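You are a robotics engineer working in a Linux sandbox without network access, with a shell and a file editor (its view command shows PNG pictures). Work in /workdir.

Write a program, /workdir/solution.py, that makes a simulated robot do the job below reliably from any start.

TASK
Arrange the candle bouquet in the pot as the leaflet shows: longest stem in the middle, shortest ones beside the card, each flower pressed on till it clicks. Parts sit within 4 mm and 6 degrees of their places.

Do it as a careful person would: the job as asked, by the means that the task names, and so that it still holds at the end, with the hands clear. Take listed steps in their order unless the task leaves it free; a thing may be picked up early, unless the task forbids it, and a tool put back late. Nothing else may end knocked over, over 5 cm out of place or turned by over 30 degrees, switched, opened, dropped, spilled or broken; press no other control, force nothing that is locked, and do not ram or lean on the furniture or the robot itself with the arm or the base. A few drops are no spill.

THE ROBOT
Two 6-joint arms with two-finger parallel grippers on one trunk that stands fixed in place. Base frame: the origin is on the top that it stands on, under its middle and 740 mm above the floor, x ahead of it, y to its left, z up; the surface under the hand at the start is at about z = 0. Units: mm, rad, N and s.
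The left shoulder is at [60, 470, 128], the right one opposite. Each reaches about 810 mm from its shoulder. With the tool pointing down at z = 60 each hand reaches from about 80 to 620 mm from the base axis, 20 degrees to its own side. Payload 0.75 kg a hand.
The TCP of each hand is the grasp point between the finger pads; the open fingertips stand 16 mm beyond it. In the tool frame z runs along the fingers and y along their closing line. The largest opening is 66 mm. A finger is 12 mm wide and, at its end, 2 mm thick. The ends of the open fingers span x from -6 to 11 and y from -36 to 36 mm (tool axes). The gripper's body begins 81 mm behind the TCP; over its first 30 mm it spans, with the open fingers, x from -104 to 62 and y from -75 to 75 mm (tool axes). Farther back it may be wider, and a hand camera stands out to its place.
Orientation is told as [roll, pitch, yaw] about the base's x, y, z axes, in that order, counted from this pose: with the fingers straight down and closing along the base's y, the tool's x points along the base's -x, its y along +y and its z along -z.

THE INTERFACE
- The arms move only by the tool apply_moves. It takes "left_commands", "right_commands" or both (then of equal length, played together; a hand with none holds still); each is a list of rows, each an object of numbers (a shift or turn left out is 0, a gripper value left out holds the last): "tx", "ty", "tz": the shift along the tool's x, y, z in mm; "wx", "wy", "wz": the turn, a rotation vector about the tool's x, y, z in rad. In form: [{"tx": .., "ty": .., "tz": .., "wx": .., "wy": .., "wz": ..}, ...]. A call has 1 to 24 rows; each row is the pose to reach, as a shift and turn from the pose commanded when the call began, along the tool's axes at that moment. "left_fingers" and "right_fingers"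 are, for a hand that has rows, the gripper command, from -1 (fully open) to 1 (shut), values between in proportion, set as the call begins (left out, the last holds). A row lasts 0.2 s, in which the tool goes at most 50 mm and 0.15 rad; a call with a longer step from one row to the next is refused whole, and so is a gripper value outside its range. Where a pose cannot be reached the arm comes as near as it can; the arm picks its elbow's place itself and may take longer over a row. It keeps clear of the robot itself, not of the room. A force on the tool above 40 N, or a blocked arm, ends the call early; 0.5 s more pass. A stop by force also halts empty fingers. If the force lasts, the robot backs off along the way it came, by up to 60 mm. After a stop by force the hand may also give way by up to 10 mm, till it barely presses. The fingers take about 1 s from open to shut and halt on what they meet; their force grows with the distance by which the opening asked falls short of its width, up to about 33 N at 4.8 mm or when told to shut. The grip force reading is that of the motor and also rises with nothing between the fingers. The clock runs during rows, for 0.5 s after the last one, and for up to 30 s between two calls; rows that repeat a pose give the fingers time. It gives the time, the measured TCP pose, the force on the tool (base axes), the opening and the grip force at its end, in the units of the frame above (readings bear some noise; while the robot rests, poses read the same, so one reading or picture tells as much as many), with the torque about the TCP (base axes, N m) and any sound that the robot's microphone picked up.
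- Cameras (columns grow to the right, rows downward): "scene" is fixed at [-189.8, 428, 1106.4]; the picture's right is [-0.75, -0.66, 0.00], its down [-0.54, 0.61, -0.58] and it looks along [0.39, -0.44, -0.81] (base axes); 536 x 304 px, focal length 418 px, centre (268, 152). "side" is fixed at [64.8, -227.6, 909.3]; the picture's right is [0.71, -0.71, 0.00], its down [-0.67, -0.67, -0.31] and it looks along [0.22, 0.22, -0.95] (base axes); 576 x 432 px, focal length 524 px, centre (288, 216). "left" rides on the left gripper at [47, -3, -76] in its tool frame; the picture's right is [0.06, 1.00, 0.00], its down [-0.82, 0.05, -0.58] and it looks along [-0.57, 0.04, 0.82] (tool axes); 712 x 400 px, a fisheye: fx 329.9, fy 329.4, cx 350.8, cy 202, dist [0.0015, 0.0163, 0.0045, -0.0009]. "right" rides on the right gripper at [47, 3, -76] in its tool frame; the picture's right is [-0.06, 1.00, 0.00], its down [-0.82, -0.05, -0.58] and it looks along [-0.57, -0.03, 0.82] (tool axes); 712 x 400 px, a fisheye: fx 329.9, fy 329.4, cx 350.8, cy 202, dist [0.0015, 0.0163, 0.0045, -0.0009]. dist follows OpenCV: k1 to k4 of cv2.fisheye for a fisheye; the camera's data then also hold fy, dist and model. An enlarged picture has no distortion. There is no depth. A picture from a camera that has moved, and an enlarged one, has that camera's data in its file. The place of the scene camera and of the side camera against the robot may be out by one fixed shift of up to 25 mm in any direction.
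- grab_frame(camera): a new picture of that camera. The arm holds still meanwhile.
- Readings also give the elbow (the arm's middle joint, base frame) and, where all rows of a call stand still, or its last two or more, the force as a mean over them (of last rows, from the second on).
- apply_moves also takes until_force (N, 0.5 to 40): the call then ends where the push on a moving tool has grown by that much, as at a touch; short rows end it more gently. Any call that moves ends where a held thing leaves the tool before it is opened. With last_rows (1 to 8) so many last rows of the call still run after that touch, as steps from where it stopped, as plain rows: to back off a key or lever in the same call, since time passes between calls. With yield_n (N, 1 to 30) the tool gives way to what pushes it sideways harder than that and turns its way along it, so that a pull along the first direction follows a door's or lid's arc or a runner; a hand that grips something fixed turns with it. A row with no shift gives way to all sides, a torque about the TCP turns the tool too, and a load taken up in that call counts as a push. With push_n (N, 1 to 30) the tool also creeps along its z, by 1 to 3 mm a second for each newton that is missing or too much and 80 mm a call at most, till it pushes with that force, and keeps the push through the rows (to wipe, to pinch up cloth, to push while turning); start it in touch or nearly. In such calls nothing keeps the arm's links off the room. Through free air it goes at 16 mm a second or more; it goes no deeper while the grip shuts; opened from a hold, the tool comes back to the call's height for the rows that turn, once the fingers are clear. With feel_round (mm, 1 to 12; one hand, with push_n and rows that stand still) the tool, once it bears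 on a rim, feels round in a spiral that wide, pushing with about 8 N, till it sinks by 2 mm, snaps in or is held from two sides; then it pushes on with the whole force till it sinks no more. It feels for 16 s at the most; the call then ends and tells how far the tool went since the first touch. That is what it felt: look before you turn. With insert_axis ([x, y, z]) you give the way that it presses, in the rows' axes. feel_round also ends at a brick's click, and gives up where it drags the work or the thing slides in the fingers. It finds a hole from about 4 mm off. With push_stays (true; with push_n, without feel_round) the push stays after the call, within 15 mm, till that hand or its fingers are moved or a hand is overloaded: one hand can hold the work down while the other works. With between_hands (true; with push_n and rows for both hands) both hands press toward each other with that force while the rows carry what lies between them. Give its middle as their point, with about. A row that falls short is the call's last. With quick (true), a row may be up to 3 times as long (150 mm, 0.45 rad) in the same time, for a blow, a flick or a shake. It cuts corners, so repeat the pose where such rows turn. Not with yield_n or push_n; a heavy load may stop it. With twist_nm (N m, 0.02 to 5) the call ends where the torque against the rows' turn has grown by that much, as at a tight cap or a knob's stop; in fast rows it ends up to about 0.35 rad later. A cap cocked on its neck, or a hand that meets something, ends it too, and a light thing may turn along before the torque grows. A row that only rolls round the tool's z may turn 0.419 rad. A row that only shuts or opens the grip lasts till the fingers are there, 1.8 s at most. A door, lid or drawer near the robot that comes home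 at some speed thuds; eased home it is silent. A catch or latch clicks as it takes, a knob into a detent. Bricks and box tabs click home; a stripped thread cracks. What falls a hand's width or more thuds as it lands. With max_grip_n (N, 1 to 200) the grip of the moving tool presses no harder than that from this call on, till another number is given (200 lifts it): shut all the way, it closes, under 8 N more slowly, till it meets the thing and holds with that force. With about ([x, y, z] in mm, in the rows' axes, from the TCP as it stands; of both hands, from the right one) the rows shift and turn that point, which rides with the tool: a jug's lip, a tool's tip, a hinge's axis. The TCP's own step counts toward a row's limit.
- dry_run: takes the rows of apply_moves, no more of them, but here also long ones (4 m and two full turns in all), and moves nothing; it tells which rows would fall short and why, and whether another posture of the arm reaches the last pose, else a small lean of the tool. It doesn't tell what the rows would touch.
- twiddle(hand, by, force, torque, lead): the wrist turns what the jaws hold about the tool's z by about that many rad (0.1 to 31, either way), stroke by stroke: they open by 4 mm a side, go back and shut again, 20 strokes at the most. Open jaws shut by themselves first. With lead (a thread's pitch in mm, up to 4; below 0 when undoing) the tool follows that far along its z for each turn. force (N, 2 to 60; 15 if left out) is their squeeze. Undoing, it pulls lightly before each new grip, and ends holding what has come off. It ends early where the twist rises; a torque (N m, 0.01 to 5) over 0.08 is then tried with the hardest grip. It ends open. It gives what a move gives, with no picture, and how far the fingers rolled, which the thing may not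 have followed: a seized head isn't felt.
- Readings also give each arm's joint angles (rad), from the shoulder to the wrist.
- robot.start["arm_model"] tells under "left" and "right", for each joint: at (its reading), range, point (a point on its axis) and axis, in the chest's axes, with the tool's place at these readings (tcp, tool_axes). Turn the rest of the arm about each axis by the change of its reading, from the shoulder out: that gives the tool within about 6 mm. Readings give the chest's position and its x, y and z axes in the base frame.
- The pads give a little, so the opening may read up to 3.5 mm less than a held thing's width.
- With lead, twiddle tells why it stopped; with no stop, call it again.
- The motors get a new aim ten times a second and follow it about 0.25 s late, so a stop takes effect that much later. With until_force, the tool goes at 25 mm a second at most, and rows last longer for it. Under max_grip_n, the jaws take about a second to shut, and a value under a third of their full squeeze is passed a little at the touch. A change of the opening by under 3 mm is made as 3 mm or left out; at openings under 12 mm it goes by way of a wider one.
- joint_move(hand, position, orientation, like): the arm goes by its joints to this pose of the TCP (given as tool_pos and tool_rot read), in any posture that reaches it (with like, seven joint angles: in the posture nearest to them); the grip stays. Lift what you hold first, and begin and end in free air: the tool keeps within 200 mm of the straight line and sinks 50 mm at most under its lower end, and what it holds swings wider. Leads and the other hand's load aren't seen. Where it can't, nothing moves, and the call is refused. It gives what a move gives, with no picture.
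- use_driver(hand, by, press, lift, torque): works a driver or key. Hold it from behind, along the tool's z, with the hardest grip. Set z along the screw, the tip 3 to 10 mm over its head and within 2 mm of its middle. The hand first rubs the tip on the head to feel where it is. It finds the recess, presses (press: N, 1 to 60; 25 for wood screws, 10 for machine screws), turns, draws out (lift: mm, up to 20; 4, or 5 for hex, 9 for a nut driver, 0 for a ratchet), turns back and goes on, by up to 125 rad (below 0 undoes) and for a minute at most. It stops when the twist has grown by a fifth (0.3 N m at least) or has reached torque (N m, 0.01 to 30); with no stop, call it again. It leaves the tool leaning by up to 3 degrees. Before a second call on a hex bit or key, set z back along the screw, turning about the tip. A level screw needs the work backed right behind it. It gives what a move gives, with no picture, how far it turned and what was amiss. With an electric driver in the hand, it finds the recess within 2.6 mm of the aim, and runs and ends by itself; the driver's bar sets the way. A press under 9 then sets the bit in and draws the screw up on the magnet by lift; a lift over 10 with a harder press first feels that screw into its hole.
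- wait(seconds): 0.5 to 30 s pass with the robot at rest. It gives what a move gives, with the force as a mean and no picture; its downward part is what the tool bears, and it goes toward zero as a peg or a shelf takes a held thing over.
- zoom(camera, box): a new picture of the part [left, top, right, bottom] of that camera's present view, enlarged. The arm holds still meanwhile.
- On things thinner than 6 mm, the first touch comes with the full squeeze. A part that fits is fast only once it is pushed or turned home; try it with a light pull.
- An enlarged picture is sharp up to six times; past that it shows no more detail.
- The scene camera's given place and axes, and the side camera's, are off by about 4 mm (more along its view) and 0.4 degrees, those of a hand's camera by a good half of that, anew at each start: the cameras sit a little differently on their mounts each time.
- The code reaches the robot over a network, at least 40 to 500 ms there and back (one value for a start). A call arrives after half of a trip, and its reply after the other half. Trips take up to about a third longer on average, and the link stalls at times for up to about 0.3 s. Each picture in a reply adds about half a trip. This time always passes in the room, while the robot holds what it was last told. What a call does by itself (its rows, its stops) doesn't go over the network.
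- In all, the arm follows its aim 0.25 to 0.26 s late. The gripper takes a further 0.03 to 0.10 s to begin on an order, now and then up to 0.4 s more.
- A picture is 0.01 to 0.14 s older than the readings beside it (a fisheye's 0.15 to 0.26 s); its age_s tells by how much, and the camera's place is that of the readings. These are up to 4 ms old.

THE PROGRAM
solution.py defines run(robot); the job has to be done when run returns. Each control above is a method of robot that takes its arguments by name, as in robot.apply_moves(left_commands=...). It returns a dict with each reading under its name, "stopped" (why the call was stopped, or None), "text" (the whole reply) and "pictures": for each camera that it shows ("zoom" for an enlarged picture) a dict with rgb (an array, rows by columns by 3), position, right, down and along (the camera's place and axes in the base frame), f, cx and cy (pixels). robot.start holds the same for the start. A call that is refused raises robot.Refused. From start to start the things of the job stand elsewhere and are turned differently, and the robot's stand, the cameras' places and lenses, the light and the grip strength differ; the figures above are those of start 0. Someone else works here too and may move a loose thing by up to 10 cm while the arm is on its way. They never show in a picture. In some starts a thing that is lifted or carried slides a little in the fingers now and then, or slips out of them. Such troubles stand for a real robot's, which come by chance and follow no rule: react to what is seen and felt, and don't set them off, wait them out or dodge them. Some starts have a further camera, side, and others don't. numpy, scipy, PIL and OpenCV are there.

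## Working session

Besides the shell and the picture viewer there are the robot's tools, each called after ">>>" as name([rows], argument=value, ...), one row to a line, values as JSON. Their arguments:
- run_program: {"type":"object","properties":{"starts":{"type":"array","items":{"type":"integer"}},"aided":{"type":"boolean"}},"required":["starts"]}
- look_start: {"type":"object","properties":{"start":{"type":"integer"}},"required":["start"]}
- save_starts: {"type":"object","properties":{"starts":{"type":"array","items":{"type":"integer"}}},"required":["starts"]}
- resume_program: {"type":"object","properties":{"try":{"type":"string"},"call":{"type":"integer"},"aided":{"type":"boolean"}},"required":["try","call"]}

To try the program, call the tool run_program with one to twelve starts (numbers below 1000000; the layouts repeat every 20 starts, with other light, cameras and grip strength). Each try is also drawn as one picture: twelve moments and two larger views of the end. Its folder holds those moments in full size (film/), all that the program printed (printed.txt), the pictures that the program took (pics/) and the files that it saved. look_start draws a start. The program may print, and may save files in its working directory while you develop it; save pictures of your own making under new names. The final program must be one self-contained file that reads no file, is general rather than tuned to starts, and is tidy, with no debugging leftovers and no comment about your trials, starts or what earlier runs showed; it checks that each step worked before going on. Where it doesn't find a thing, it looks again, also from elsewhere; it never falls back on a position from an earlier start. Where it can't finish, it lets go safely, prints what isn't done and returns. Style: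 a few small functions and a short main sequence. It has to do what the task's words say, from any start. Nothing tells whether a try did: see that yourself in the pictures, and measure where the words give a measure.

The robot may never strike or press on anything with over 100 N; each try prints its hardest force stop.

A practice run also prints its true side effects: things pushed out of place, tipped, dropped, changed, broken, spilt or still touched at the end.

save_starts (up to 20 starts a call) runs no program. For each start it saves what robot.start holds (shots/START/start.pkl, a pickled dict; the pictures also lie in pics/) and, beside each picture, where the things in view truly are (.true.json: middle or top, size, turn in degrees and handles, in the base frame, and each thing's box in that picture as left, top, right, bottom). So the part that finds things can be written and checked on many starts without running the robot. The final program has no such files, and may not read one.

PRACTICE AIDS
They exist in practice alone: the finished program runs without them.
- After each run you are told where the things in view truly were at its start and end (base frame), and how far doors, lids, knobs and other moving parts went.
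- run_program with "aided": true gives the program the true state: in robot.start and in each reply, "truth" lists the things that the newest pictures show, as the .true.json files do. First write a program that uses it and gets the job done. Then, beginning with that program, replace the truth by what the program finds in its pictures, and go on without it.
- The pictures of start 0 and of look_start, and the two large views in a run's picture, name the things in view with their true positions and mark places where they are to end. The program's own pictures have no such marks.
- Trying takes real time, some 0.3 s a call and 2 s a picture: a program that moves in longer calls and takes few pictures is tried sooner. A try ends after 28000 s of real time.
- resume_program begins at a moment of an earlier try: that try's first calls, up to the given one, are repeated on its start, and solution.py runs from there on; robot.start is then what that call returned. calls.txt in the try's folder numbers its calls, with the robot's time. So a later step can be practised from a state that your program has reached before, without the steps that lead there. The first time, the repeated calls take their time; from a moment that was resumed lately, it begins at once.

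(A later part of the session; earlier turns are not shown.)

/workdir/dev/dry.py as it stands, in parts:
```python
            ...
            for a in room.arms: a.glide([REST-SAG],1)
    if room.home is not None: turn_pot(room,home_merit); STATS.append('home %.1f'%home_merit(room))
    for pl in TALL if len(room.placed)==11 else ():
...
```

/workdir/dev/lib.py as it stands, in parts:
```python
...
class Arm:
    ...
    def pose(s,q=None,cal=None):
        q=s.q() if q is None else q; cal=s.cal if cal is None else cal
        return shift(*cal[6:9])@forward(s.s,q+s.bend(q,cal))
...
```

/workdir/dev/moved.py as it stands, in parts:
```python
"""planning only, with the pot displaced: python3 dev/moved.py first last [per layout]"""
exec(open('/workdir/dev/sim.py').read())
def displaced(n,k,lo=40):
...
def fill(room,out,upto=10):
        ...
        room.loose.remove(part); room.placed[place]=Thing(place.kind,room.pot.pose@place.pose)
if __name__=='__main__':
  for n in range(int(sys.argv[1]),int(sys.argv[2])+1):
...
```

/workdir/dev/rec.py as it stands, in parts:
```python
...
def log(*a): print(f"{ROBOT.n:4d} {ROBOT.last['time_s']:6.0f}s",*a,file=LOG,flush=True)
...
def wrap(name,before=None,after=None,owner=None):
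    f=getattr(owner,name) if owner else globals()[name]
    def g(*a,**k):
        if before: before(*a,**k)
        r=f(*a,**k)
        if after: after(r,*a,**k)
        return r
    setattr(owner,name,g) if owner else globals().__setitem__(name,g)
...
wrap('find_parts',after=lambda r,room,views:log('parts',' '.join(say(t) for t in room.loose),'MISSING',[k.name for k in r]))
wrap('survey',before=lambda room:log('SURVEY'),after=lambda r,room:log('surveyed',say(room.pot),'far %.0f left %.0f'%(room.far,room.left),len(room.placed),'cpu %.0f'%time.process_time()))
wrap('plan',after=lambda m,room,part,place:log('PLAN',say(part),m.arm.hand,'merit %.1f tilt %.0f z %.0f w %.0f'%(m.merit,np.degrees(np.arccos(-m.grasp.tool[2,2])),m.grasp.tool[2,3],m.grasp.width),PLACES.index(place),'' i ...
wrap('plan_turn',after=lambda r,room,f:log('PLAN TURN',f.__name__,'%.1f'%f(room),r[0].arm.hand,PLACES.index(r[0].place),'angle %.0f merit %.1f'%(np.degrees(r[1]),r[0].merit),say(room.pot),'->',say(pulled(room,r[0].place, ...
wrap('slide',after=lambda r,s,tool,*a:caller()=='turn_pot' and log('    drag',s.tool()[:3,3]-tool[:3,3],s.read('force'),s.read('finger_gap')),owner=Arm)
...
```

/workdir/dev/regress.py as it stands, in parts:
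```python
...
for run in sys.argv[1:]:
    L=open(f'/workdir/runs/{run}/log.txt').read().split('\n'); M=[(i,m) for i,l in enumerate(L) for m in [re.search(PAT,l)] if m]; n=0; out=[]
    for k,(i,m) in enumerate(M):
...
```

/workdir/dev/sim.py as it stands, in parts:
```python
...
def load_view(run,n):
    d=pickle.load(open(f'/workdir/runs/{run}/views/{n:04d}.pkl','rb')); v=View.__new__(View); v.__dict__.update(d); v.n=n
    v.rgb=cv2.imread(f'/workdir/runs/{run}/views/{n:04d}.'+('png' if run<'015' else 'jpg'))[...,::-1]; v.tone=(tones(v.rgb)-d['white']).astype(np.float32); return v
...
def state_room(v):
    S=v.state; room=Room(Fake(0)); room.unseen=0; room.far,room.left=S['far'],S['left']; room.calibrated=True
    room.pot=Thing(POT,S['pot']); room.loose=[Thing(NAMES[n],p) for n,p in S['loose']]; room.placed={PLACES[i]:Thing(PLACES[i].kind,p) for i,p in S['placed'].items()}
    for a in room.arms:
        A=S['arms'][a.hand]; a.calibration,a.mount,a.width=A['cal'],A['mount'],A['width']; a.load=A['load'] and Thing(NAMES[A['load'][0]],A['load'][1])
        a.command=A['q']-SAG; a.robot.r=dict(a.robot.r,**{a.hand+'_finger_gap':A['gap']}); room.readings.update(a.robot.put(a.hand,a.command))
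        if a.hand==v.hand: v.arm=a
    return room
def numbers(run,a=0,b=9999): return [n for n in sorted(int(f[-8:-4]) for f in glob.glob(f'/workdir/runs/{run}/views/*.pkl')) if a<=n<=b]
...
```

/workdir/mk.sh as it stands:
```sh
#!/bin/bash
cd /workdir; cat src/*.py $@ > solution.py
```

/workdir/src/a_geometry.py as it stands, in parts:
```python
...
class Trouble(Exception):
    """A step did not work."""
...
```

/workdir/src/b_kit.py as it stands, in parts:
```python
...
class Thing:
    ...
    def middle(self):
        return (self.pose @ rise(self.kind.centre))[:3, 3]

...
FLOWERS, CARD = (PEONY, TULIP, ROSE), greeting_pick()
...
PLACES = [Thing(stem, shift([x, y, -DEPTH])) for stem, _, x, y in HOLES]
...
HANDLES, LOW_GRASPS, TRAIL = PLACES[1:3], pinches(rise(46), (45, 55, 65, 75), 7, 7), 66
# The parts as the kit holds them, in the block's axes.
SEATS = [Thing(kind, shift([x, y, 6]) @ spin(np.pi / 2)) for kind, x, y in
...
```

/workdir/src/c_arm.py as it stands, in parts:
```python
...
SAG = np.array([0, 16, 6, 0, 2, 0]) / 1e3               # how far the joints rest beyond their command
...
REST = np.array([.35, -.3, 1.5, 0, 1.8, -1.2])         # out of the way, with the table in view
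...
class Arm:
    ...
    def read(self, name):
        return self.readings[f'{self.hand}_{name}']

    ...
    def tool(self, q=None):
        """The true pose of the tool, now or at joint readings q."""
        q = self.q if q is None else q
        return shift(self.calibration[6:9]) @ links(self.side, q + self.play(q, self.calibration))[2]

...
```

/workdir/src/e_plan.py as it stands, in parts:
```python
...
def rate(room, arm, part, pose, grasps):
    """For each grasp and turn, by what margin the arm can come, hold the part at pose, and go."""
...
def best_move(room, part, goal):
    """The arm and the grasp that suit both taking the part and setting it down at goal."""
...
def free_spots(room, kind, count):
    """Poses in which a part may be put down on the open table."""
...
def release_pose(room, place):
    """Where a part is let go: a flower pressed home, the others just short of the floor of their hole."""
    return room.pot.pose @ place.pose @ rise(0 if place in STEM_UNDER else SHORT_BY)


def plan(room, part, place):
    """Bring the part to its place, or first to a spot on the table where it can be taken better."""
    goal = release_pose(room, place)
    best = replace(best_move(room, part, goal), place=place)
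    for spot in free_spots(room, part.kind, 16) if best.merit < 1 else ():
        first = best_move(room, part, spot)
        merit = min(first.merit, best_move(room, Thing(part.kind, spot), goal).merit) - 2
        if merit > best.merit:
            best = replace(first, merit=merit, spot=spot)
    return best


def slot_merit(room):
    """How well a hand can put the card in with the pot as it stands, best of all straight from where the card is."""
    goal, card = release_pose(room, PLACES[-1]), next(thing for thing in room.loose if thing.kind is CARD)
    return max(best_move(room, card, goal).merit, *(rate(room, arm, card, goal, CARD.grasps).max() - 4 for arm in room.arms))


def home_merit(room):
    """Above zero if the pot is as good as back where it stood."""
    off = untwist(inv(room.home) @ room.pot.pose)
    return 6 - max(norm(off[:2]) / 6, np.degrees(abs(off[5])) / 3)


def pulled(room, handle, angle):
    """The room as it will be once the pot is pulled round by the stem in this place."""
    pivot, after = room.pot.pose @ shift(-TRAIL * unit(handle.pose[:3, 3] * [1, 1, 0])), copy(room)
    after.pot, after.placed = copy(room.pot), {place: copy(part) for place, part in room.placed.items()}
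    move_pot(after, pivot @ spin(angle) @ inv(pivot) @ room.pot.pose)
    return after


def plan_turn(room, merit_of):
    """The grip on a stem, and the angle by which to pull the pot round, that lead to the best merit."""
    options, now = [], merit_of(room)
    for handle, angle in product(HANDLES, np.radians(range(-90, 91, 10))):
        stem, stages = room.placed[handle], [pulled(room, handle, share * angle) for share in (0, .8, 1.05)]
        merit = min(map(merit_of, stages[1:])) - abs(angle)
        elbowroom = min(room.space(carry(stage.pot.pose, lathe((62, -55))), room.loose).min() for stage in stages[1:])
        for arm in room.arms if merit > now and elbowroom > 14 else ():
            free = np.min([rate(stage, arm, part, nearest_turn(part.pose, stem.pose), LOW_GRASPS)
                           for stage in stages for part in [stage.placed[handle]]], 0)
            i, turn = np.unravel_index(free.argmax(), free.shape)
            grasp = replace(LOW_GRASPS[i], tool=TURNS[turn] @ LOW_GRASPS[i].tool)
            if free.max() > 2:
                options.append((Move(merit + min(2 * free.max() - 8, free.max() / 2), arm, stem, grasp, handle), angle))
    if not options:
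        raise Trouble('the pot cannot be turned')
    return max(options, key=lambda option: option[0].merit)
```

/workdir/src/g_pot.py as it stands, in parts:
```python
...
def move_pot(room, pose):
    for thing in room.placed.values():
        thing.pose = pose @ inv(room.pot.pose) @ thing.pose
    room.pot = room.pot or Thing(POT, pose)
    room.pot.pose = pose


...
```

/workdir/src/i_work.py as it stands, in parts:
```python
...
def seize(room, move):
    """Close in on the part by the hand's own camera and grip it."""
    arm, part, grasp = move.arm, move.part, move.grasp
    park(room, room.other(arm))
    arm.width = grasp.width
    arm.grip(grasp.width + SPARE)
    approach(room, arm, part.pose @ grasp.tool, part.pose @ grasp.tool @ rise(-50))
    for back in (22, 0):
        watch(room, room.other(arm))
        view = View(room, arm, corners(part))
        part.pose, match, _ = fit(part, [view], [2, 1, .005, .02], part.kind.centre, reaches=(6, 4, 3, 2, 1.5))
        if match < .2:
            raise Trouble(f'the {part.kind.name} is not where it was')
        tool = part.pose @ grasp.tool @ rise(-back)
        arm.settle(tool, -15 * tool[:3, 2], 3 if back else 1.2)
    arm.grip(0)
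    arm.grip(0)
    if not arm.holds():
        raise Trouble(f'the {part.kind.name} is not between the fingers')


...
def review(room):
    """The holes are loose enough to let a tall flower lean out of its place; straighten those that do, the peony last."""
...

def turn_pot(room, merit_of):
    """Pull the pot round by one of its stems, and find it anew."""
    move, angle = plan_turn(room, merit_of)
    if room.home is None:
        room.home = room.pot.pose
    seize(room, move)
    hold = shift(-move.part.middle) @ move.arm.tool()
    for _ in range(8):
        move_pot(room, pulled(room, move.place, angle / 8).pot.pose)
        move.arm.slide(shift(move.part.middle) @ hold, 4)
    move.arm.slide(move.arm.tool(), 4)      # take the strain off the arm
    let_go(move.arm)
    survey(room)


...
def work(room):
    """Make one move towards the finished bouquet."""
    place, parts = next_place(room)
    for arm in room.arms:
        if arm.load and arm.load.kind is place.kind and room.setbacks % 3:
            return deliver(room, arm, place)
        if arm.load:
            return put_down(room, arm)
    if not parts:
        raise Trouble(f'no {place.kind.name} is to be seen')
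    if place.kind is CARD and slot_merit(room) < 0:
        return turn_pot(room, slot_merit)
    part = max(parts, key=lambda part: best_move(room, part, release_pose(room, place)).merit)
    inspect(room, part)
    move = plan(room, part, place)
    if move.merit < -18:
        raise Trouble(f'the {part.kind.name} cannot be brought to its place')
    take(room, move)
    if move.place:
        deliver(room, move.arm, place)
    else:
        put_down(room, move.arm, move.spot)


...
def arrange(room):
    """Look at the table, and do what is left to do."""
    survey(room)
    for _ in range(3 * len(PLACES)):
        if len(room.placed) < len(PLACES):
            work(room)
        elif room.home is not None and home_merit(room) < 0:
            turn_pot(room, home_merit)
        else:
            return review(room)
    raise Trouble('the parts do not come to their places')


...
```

```bash
cd /workdir && python3 - <<'E'
p='src/e_plan.py'; s=open(p).read()
old=s[s.index('def slot_merit'):s.index('def home_merit')]
new='''def slot_merit(room):
    """How well the card can be taken and put in with the pot as it stands, best of all in one move."""
    goal, card = release_pose(room, PLACES[-1]), next(thing for thing in room.loose if thing.kind is CARD)
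    pick, put = (max(rate(room, arm, card, pose, CARD.grasps).max() for arm in room.arms) for pose in (card.pose, goal))
    return max(best_move(room, card, goal).merit, min(pick, put - 4))


'''
open(p,'w').write(s.replace(old,new))
p='src/i_work.py'; s=open(p).read()
open(p,'w').write(s.replace("if match < .2:\n            raise Trouble(f'the {part.kind.name} is not where it was')","if match < .15:\n            raise Trouble(f'the {part.kind.name} is not where it was')"))
E
cat > /tmp/turn.py <<'E'
exec(open('/workdir/dev/sim.py').read())
def trial(room,tag):
    out=[]; home=room.pot.pose; t=time.process_time(); card=[t for t in room.loose if t.kind is CARD][0]
    out.append('card %s t%.0f pot %s'%(card.middle.round(),np.degrees(np.arccos(card.pose[2,2])),room.pot.middle[:2].round()))
    try:
        for _ in range(4):
            m=slot_merit(room); out.append('slot %.1f'%m)
            if m>=0: break
            mv,a=plan_turn(room,slot_merit); move_pot(room,pulled(room,mv.place,a).pot.pose); out.append('turn %s %d %.0f -> %s'%(mv.arm.hand,PLACES.index(mv.place),np.degrees(a),room.pot.middle[:2].round()))
        m=plan(room,card,PLACES[-1]); out.append('plan %.1f %s'%(m.merit,'' if m.place else 'R'))
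        room.loose.remove(card); room.placed[PLACES[-1]]=Thing(CARD,room.pot.pose@PLACES[-1].pose); room.home=home
        for _ in range(4):
            m=home_merit(room); out.append('home %.1f'%m)
            if m>=0: break
            mv,a=plan_turn(room,home_merit); move_pot(room,pulled(room,mv.place,a).pot.pose); out.append('turn %s %d %.0f'%(mv.arm.hand,PLACES.index(mv.place),np.degrees(a)))
    except Trouble as e: out.append('<%s>'%e)
    print(tag,'; '.join(out),'cpu %.0f'%(time.process_time()-t),flush=True)
if __name__=='__main__':
  for run in sys.argv[1:]:
    L=[l for l in open(f'/workdir/runs/{run}/log.txt') if 'PLAN greet' in l]
    n=int(L[-1].split()[0]); v=load_view(run,numbers(run,0,n)[-1]); room=state_room(v)
    for a in room.arms: room.readings.update(a.robot.put(a.hand,REST-SAG))
    if any(t.kind is CARD for t in room.loose) and len(room.placed)==10: trial(room,run)
    else: print(run,'no card',len(room.placed))
E
(python3 /tmp/turn.py 033_start227 027_start81 027_start92 > /tmp/ta.txt 2>&1 &); python3 /tmp/turn.py 027_start94 027_start96 027_start97; sleep 20; cat /tmp/ta.txt
```

```text
027_start94 card [222.  10.   2.] t89 pot [335. -31.]; slot 1.9; plan -5.9 ; home 6.0 cpu 2
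027_start96 card [291.  18.   5.] t88 pot [382. -23.]; slot -1.4; turn left 2 -20 -> [400. -38.]; slot 4.4; plan 4.4 ; home -0.7; turn left 2 20; home 6.0 cpu 11
027_start97 card [346.   0. 161.] t6 pot [335.  23.]; slot -1.0; turn right 1 -90 -> [246.  -4.]; slot 3.7; plan -27.5 R; home -24.0; turn right 1 90; home 6.0 cpu 15
033_start227 card [309. 122.  59.] t6 pot [304.  25.]; slot 2.4; plan -22.2 R; home 6.0 cpu 2
027_start81 card [316. -61.  14.] t90 pot [281. -19.]; slot -5.5; <the pot cannot be turned> cpu 10
027_start92 card [297. 187.   3.] t89 pot [338.  71.]; slot -1.1; <the pot cannot be turned> cpu 10
```

```bash
cd /workdir && python3 - <<'E'
p='src/e_plan.py'; s=open(p).read()
old=s[s.index('def slot_merit'):s.index('def home_merit')]
new='''def slot_merit(room):
    """How well the card can be brought to its slot with the pot as it stands: at once, or by way of the table."""
    goal, card = release_pose(room, PLACES[-1]), next(thing for thing in room.loose if thing.kind is CARD)
    pick, put = (max(rate(room, arm, card, pose, grasps).max() for arm in room.arms)
                 for pose, grasps in [(card.pose, FLAT_GRASPS), (goal, CARD.grasps)])
    return max(best_move(room, card, goal).merit, min(pick, put - 4))


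'''
open(p,'w').write(s.replace(old,new))
p='src/b_kit.py'; s=open(p).read()
s=s.replace("# The parts as the kit holds them","""# In these grasps the card can be laid flat, and taken up again.
FLAT_GRASPS = [grasp for grasp in CARD.grasps if grasp.width > 4 and grasp.tool[2, 2] > -.7]
# The parts as the kit holds them""")
open(p,'w').write(s)
E
cat > /tmp/turn2.py <<'E'
exec(open('/tmp/turn.py').read().split("if __name__")[0]); exec(open('/workdir/dev/moved.py').read().split('\n',2)[2].split("if __name__")[0])
for n in map(int,sys.argv[2:]):
    k=0
    for _ in range(int(sys.argv[1])):
        while k<400:
            k+=1; room=displaced(n,k,20); card=[t for t in room.loose if t.kind is CARD][0]
            if norm((card.middle-room.pot.middle)[:2])<108: break
        else: break
        out=[]; fill(room,out); trial(room,'%d/%d %s'%(n,k,out))
E
(timeout 560 python3 /tmp/turn2.py 2 0 6 7 8 9 10 > /tmp/ta.txt 2>&1 &); python3 /tmp/turn.py 033_start227 027_start94 027_start96; timeout 500 python3 /tmp/turn2.py 2 11 13 17 18 19; sleep 10; cat /tmp/ta.txt
```

```text
033_start227 card [309. 122.  59.] t6 pot [304.  25.]; slot 0.6; plan -22.2 R; home 6.0 cpu 2
027_start94 card [222.  10.   2.] t89 pot [335. -31.]; slot 1.9; plan -5.9 ; home 6.0 cpu 2
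027_start96 card [291.  18.   5.] t88 pot [382. -23.]; slot -11.0; turn left 2 -20 -> [400. -38.]; slot 4.4; plan 4.4 ; home -0.7; turn left 2 20; home 6.0 cpu 11
11/29 [] card [235. 197.  58.] t0 pot [245.  93.]; slot 0.1; plan -7.1 ; home 6.0 cpu 2
11/60 [] card [235. 197.  58.] t0 pot [265.  96.]; slot -0.1; turn left 1 60 -> [230.  39.]; slot 6.1; plan 6.1 ; home -14.0; turn left 1 -60; home 6.0 cpu 13
13/15 [] card [254.  33.  58.] t0 pot [289. -61.]; slot -0.0; turn right 1 -40 -> [249. -82.]; slot 5.7; plan 5.7 ; home -7.3; turn right 1 20; home -0.7; turn right 1 10; home 2.7 cpu 11
13/44 [] card [254.  33.  58.] t0 pot [260. -66.]; slot -0.0; turn right 1 -60 -> [198. -86.]; slot 5.5; plan 5.5 ; home -14.0; turn right 1 40; home -0.7; turn right 1 10; home 2.7 cpu 12
17/8 [] card [312. 153.  58.] t0 pot [310.  50.]; slot 1.8; plan 1.8 ; home 6.0 cpu 0
17/32 [] card [312. 153.  58.] t0 pot [319.  48.]; slot 2.7; plan 2.7 ; home 6.0 cpu 0
18/1 [] card [352. 133.  58.] t0 pot [368.  35.]; slot 4.4; plan -0.2 R; home 6.0 cpu 2
18/31 [] card [352. 133.  58.] t0 pot [353.  28.]; slot 4.4; plan 0.3 R; home 6.0 cpu 2
19/2 [] card [330. 102.  58.] t0 pot [338.   1.]; slot 0.7; plan -7.0 ; home 6.0 cpu 2
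19/5 [] card [330. 102.  58.] t0 pot [357.   7.]; slot 1.6; plan -5.5 ; home 6.0 cpu 2
0/116 [] card [287. 122.  58.] t0 pot [336.  26.]; slot 5.7; plan 5.7 ; home 6.0 cpu 0
0/368 [] card [287. 122.  58.] t0 pot [324.  22.]; slot 5.7; plan 5.7 ; home 6.0 cpu 0
6/69 [] card [297. 142.  58.] t0 pot [244.  55.]; slot 4.4; plan 4.4 ; home 6.0 cpu 0
6/75 [] card [297. 142.  58.] t0 pot [277.  43.]; slot 1.8; plan -1.6 ; home 6.0 cpu 2
7/51 [] card [308. 128.  58.] t0 pot [309.  29.]; slot -1.8; turn right 1 -30 -> [280.  11.]; slot 5.7; plan 5.7 ; home -4.0; turn right 1 20; home 2.7 cpu 12
7/134 [] card [308. 128.  58.] t0 pot [291.  24.]; slot 5.7; plan 5.7 ; home 6.0 cpu 0
8/27 [] card [331. 200.  58.] t0 pot [325.  94.]; slot 4.2; plan 3.4 ; home 6.0 cpu 0
8/31 [] card [331. 200.  58.] t0 pot [301. 101.]; slot 5.6; plan 5.6 ; home 6.0 cpu 0
9/1 [] card [308. 213.  58.] t0 pot [303. 106.]; slot 5.2; plan 5.2 ; home 6.0 cpu 0
9/27 [] card [308. 213.  58.] t0 pot [325. 111.]; slot 3.7; plan 1.7 ; home 6.0 cpu 0
10/19 [] card [280. 162.  58.] t0 pot [316.  69.]; slot 2.8; plan 2.8 ; home 6.0 cpu 0
10/27 [] card [280. 162.  58.] t0 pot [313.  61.]; slot 5.1; plan 5.1 ; home 6.0 cpu 0
```

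```bash
cd /workdir && python3 - <<'E'
def sub(p,a,b):
    s=open(p).read(); assert s.count(a)==1,(p,a); open(p,'w').write(s.replace(a,b))
sub('src/e_plan.py',"min(pick, put - 4))","min(pick - 3, put - 4))")
sub('src/e_plan.py','that lead to the best merit."""','that raise the merit most; or None."""')
sub('src/e_plan.py',"""    if not options:
        raise Trouble('the pot cannot be turned')
    return max(options, key=lambda option: option[0].merit)""","""    return max(options, key=lambda option: option[0].merit, default=None)""")
sub('src/i_work.py','''def turn_pot(room, merit_of):
    """Pull the pot round by one of its stems, and find it anew."""
    move, angle = plan_turn(room, merit_of)
''','''def turn_pot(room, move, angle):
    """Pull the pot round by one of its stems, and find it anew."""
''')
sub('src/i_work.py','''slot_merit(room) < 0:
        return turn_pot(room, slot_merit)''','''slot_merit(room) < 0 and (turn := plan_turn(room, slot_merit)):
        return turn_pot(room, *turn)''')
sub('src/i_work.py','''        elif room.home is not None and home_merit(room) < 0:
            turn_pot(room, home_merit)
        else:
            return review(room)
''','''        elif room.home is None or home_merit(room) >= 0:
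            return review(room)
        elif turn := plan_turn(room, home_merit):
            turn_pot(room, *turn)
        else:
            raise Trouble('the pot cannot be turned back')
''')
sub('dev/rec.py',"wrap('plan_turn',after=lambda r,room,f:log(","wrap('plan_turn',after=lambda r,room,f:r and log(")
s=open('/tmp/turn.py').read().replace("mv,a=plan_turn(room,slot_merit);","r=plan_turn(room,slot_merit)\n            if not r: out.append('no turn'); break\n            mv,a=r;").replace("mv,a=plan_turn(room,home_merit);","r=plan_turn(room,home_merit)\n            if not r: out.append('NO TURN BACK'); break\n            mv,a=r;")
open('/tmp/turn.py','w').write(s)
E
cat > /tmp/turn3.py <<'E'
exec(open('/tmp/turn.py').read().split("if __name__")[0]); exec(open('/workdir/dev/moved.py').read().split('\n',2)[2].split("if __name__")[0])
for a in sys.argv[1:]:
    n,k=map(int,a.split('/')); room=displaced(n,k); fill(room,None); trial(room,a)
E
(timeout 560 python3 /tmp/turn2.py 2 6 7 11 13 19 > /tmp/ta.txt 2>&1 &); python3 /tmp/turn.py 033_start227 027_start94 027_start96 027_start92; timeout 450 python3 /tmp/turn3.py 11/0 15/0 11/1 11/2 11/3 11/4 11/5 11/6 11/7 15/1 15/2 15/3 15/4 15/5 4/1 14/5 13/2; cat /tmp/ta.txt
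```

```text
033_start227 card [309. 122.  59.] t6 pot [304.  25.]; slot -2.4; turn right 1 -20 -> [285.  12.]; slot 6.2; plan 6.2 ; home -0.7; turn left 2 0; home -0.7; turn left 2 0; home -0.7; NO TURN BACK cpu 12
027_start94 card [222.  10.   2.] t89 pot [335. -31.]; slot -1.1; turn left 2 -20 -> [353. -45.]; slot 4.1; plan 1.9 R; home -0.7; turn left 2 20; home 6.0 cpu 13
027_start96 card [291.  18.   5.] t88 pot [382. -23.]; slot -14.0; turn left 2 -20 -> [400. -38.]; slot 4.4; plan 4.4 ; home -0.7; turn left 2 20; home 6.0 cpu 11
027_start92 card [297. 187.   3.] t89 pot [338.  71.]; slot -10.1; no turn; plan -23.0 ; home 6.0 cpu 12
11/0 card [235. 197.  58.] t0 pot [307.  71.]; slot -5.3; turn left 1 60 -> [272.  15.]; slot 6.1; plan 6.1 ; home -14.0; turn left 1 -60; home 6.0 cpu 14
15/0 card [186.  12.  58.] t0 pot [448.  10.]; slot -8.8; turn right 1 80 -> [448. -75.]; slot 6.0; plan 6.0 ; home -20.7; turn right 1 -80; home 6.0 cpu 13
11/1 card [235. 197.  58.] t0 pot [373.  82.]; slot -14.6; turn right 1 80 -> [342.   3.]; slot 6.1; plan 6.1 ; home -20.7; turn left 1 -80; home 6.0 cpu 14
11/2 card [235. 197.  58.] t0 pot [272.  38.]; slot -5.8; turn left 1 50 -> [238.  -6.]; slot 6.0; plan 6.0 ; home -10.7; turn left 1 -50; home 6.0 cpu 15
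11/3 card [235. 197.  58.] t0 pot [338.  31.]; slot -7.1; turn right 1 80 -> [307. -48.]; slot 6.1; plan 6.1 ; home -20.7; turn left 1 -80; home 6.0 cpu 14
11/4 card [235. 197.  58.] t0 pot [354.  81.]; slot -14.6; turn left 1 70 -> [320.  13.]; slot 6.1; plan 6.1 ; home -17.3; turn left 1 -70; home 6.0 cpu 14
11/5 card [235. 197.  58.] t0 pot [350.  47.]; slot -12.8; turn right 1 80 -> [319. -32.]; slot 6.1; plan 6.1 ; home -20.7; turn right 1 -80; home 6.0 cpu 14
11/6 card [235. 197.  58.] t0 pot [388.  72.]; slot -7.5; turn left 1 80 -> [357.  -7.]; slot 6.1; plan 6.1 ; home -20.7; turn left 1 -80; home 6.0 cpu 13
11/7 card [235. 197.  58.] t0 pot [374.  77.]; slot -14.6; turn right 1 80 -> [342.  -2.]; slot 6.1; plan 6.1 ; home -20.7; turn left 1 -80; home 6.0 cpu 14
15/1 card [186.  12.  58.] t0 pot [399.  67.]; slot -7.5; no turn; plan -32.9 ; home 6.0 cpu 13
15/2 card [186.  12.  58.] t0 pot [475. -38.]; slot -7.7; turn right 1 80 -> [ 475. -123.]; slot 5.6; plan 5.6 ; home -20.7; turn right 1 -80; home 6.0 cpu 13
15/3 card [186.  12.  58.] t0 pot [415.  97.]; slot -10.8; turn left 1 90 -> [424.   4.]; slot 5.0; plan 5.0 ; home -24.0; turn right 1 -10; home -20.7; turn right 1 -10; home -17.3; turn left 1 -60; home 2.7 cpu 11
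15/4 card [186.  12.  58.] t0 pot [435.  78.]; slot -14.6; turn right 1 70 -> [428.   3.]; slot 5.0; plan 5.0 ; home -17.3; turn right 1 -70; home 6.0 cpu 12
15/5 card [186.  12.  58.] t0 pot [471. -38.]; slot -6.2; turn right 1 80 -> [ 472. -123.]; slot 5.6; plan 5.6 ; home -20.7; turn right 1 -80; home 6.0 cpu 12
4/1 card [215. 158.  58.] t0 pot [365.  59.]; slot 4.4; plan 3.4 R; home 6.0 cpu 3
14/5 card [216. 121.  58.] t0 pot [394. -67.]; slot 4.3; plan 3.6 R; home 6.0 cpu 3
13/2 card [254.  33.  58.] t0 pot [239. -82.]; slot 4.2; plan -24.0 ; home 6.0 cpu 3
6/69 [] card [297. 142.  58.] t0 pot [244.  55.]; slot 4.4; plan 4.4 ; home 6.0 cpu 0
6/75 [] card [297. 142.  58.] t0 pot [277.  43.]; slot -0.5; turn right 1 -20 -> [256.  33.]; slot 6.1; plan 6.1 ; home -0.7; turn right 1 10; home 2.7 cpu 11
7/51 [] card [308. 128.  58.] t0 pot [309.  29.]; slot -4.8; turn right 1 -30 -> [280.  11.]; slot 5.7; plan 5.7 ; home -4.0; turn right 1 20; home 2.7 cpu 12
7/134 [] card [308. 128.  58.] t0 pot [291.  24.]; slot 5.7; plan 5.7 ; home 6.0 cpu 0
11/29 [] card [235. 197.  58.] t0 pot [245.  93.]; slot 0.1; plan -7.1 ; home 6.0 cpu 3
11/60 [] card [235. 197.  58.] t0 pot [265.  96.]; slot -0.1; turn left 1 60 -> [230.  39.]; slot 6.1; plan 6.1 ; home -14.0; turn left 1 -60; home 6.0 cpu 15
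13/15 [] card [254.  33.  58.] t0 pot [289. -61.]; slot -3.0; turn right 1 -40 -> [249. -82.]; slot 5.7; plan 5.7 ; home -7.3; turn right 1 20; home -0.7; turn right 1 10; home 2.7 cpu 13
13/44 [] card [254.  33.  58.] t0 pot [260. -66.]; slot -3.0; turn right 1 -60 -> [198. -86.]; slot 5.5; plan 5.5 ; home -14.0; turn right 1 40; home -0.7; turn right 1 10; home 2.7 cpu 13
19/2 [] card [330. 102.  58.] t0 pot [338.   1.]; slot -2.3; turn right 1 -20 -> [323. -16.]; slot 5.7; plan 5.7 ; home -0.7; turn right 1 10; home 2.7 cpu 13
19/5 [] card [330. 102.  58.] t0 pot [357.   7.]; slot -1.4; turn right 1 -30 -> [332. -16.]; slot 6.1; plan 6.1 ; home -4.0; turn right 1 20; home 2.7 cpu 13
```

```bash
cd /workdir && python3 - <<'E'
def sub(p,a,b):
    s=open(p).read(); assert s.count(a)==1,(p,a); open(p,'w').write(s.replace(a,b))
sub('src/e_plan.py',"""    pick, put = (max(rate(room, arm, card, pose, grasps).max() for arm in room.arms)
                 for pose, grasps in [(card.pose, FLAT_GRASPS), (goal, CARD.grasps)])
""","""    pick, put = (max(rate(room, arm, card, pose, FLAT_GRASPS).max() for arm in room.arms) for pose in (card.pose, goal))
""")
sub('src/e_plan.py',"return 6 - max(norm(off[:2]) / 6, np.degrees(abs(off[5])) / 3)","return 7 - max(norm(off[:2]) / 5.5, np.degrees(abs(off[5])) / 3.2)")
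sub('src/e_plan.py',"if merit > now and elbowroom > 14","if merit > now + .1 and elbowroom > 14")
E
cat > /tmp/all20.py <<'E'
exec(open('/tmp/turn.py').read().split("if __name__")[0]); exec(open('/workdir/dev/moved.py').read().split('\n',2)[2].split("if __name__")[0])
for n in range(20):
    room=displaced(n,0); fill(room,None); trial(room,n)
E
(timeout 560 python3 /tmp/all20.py > /tmp/ta.txt 2>&1 &); python3 /tmp/turn.py 033_start227;  timeout 450 python3 /tmp/turn3.py 13/2 4/1 4/2 4/3 4/4 4/5 14/2 14/3 14/5 14/7 18/1 18/2 18/3 18/4 18/5 1/1 1/2 1/3 | cut -d';' -f1- | sed -E 's/card.*pot/pot/'; sed -E 's/card.*pot/pot/' /tmp/ta.txt
```

```text
033_start227 card [309. 122.  59.] t6 pot [304.  25.]; slot -9.0; turn right 1 -20 -> [285.  12.]; slot 6.2; plan 6.2 ; home 0.7 cpu 11
13/2 pot [239. -82.]; slot 4.2; plan -24.0 ; home 7.0 cpu 3
4/1 pot [365.  59.]; slot 4.4; plan 3.4 R; home 7.0 cpu 3
4/2 pot [433.  64.]; slot 4.4; plan 3.7 R; home 7.0 cpu 3
4/3 pot [432.  60.]; slot 4.4; plan 3.6 R; home 7.0 cpu 3
4/4 pot [383. -23.]; slot 4.3; plan 3.2 R; home 7.0 cpu 3
4/5 pot [373. -56.]; slot 4.3; plan 3.4 R; home 7.0 cpu 3
14/2 pot [349. -83.]; slot 4.3; plan 3.4 R; home 7.0 cpu 3
14/3 pot [383. -46.]; slot 4.3; plan 3.5 R; home 7.0 cpu 3
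14/5 pot [394. -67.]; slot 4.3; plan 3.6 R; home 7.0 cpu 3
14/7 pot [364. -79.]; slot 4.3; plan 3.6 R; home 7.0 cpu 3
18/1 pot [440.   2.]; slot 4.4; plan 3.5 R; home 7.0 cpu 3
18/2 pot [352.   1.]; slot 4.3; plan 3.6 R; home 7.0 cpu 3
18/3 pot [314.   1.]; slot 4.3; plan 3.4 R; home 7.0 cpu 3
18/4 pot [434.  21.]; slot 4.4; plan 3.5 R; home 7.0 cpu 3
18/5 pot [440.   3.]; slot 4.4; plan 3.5 R; home 7.0 cpu 3
1/1 pot [298. -55.]; slot 5.5; plan 5.5 ; home 7.0 cpu 0
1/2 pot [260.  10.]; slot 5.5; plan 5.5 ; home 7.0 cpu 0
1/3 pot [239. -43.]; slot 5.3; plan 5.3 ; home 7.0 cpu 0
0 pot [368. -29.]; slot 6.1; plan 6.1 ; home 7.0 cpu 0
1 pot [315. -18.]; slot 5.5; plan 5.5 ; home 7.0 cpu 0
2 pot [368.  17.]; slot 6.1; plan 6.1 ; home 7.0 cpu 0
3 pot [355. -20.]; slot 5.7; plan 5.7 ; home 7.0 cpu 0
4 pot [393.  26.]; slot 4.4; plan 3.4 R; home 7.0 cpu 3
5 pot [385.  36.]; slot 6.1; plan 6.1 ; home 7.0 cpu 0
6 pot [297. -27.]; slot 5.7; plan 5.7 ; home 7.0 cpu 0
7 pot [345. -12.]; slot 6.1; plan 6.1 ; home 7.0 cpu 0
8 pot [278.  66.]; slot 5.7; plan 5.7 ; home 7.0 cpu 0
9 pot [335.  64.]; slot 5.4; plan 5.4 ; home 7.0 cpu 0
10 pot [320.  39.]; slot 5.7; plan 5.7 ; home 7.0 cpu 0
11 pot [307.  71.]; slot -5.3; turn left 1 60 -> [272.  15.]; slot 6.1; plan 6.1 ; home -11.8; turn left 1 -60; home 7.0 cpu 12
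12 pot [338.  74.]; slot 6.1; plan 6.1 ; home 7.0 cpu 0
13 pot [293. -82.]; slot 5.7; plan 5.7 ; home 7.0 cpu 0
14 pot [328. -31.]; slot 4.7; plan 4.7 ; home 7.0 cpu 0
15 pot [448.  10.]; slot -14.8; turn right 1 80 -> [448. -75.]; slot 6.0; plan 6.0 ; home -18.0; turn right 1 -80; home 7.0 cpu 12
16 pot [379. -23.]; slot 5.5; plan 5.5 ; home 7.0 cpu 0
17 pot [337.  21.]; slot 5.9; plan 5.9 ; home 7.0 cpu 0
18 pot [389.  21.]; slot 4.4; plan 3.6 R; home 7.0 cpu 3
19 pot [310. -22.]; slot 5.3; plan 5.3 ; home 7.0 cpu 0
```

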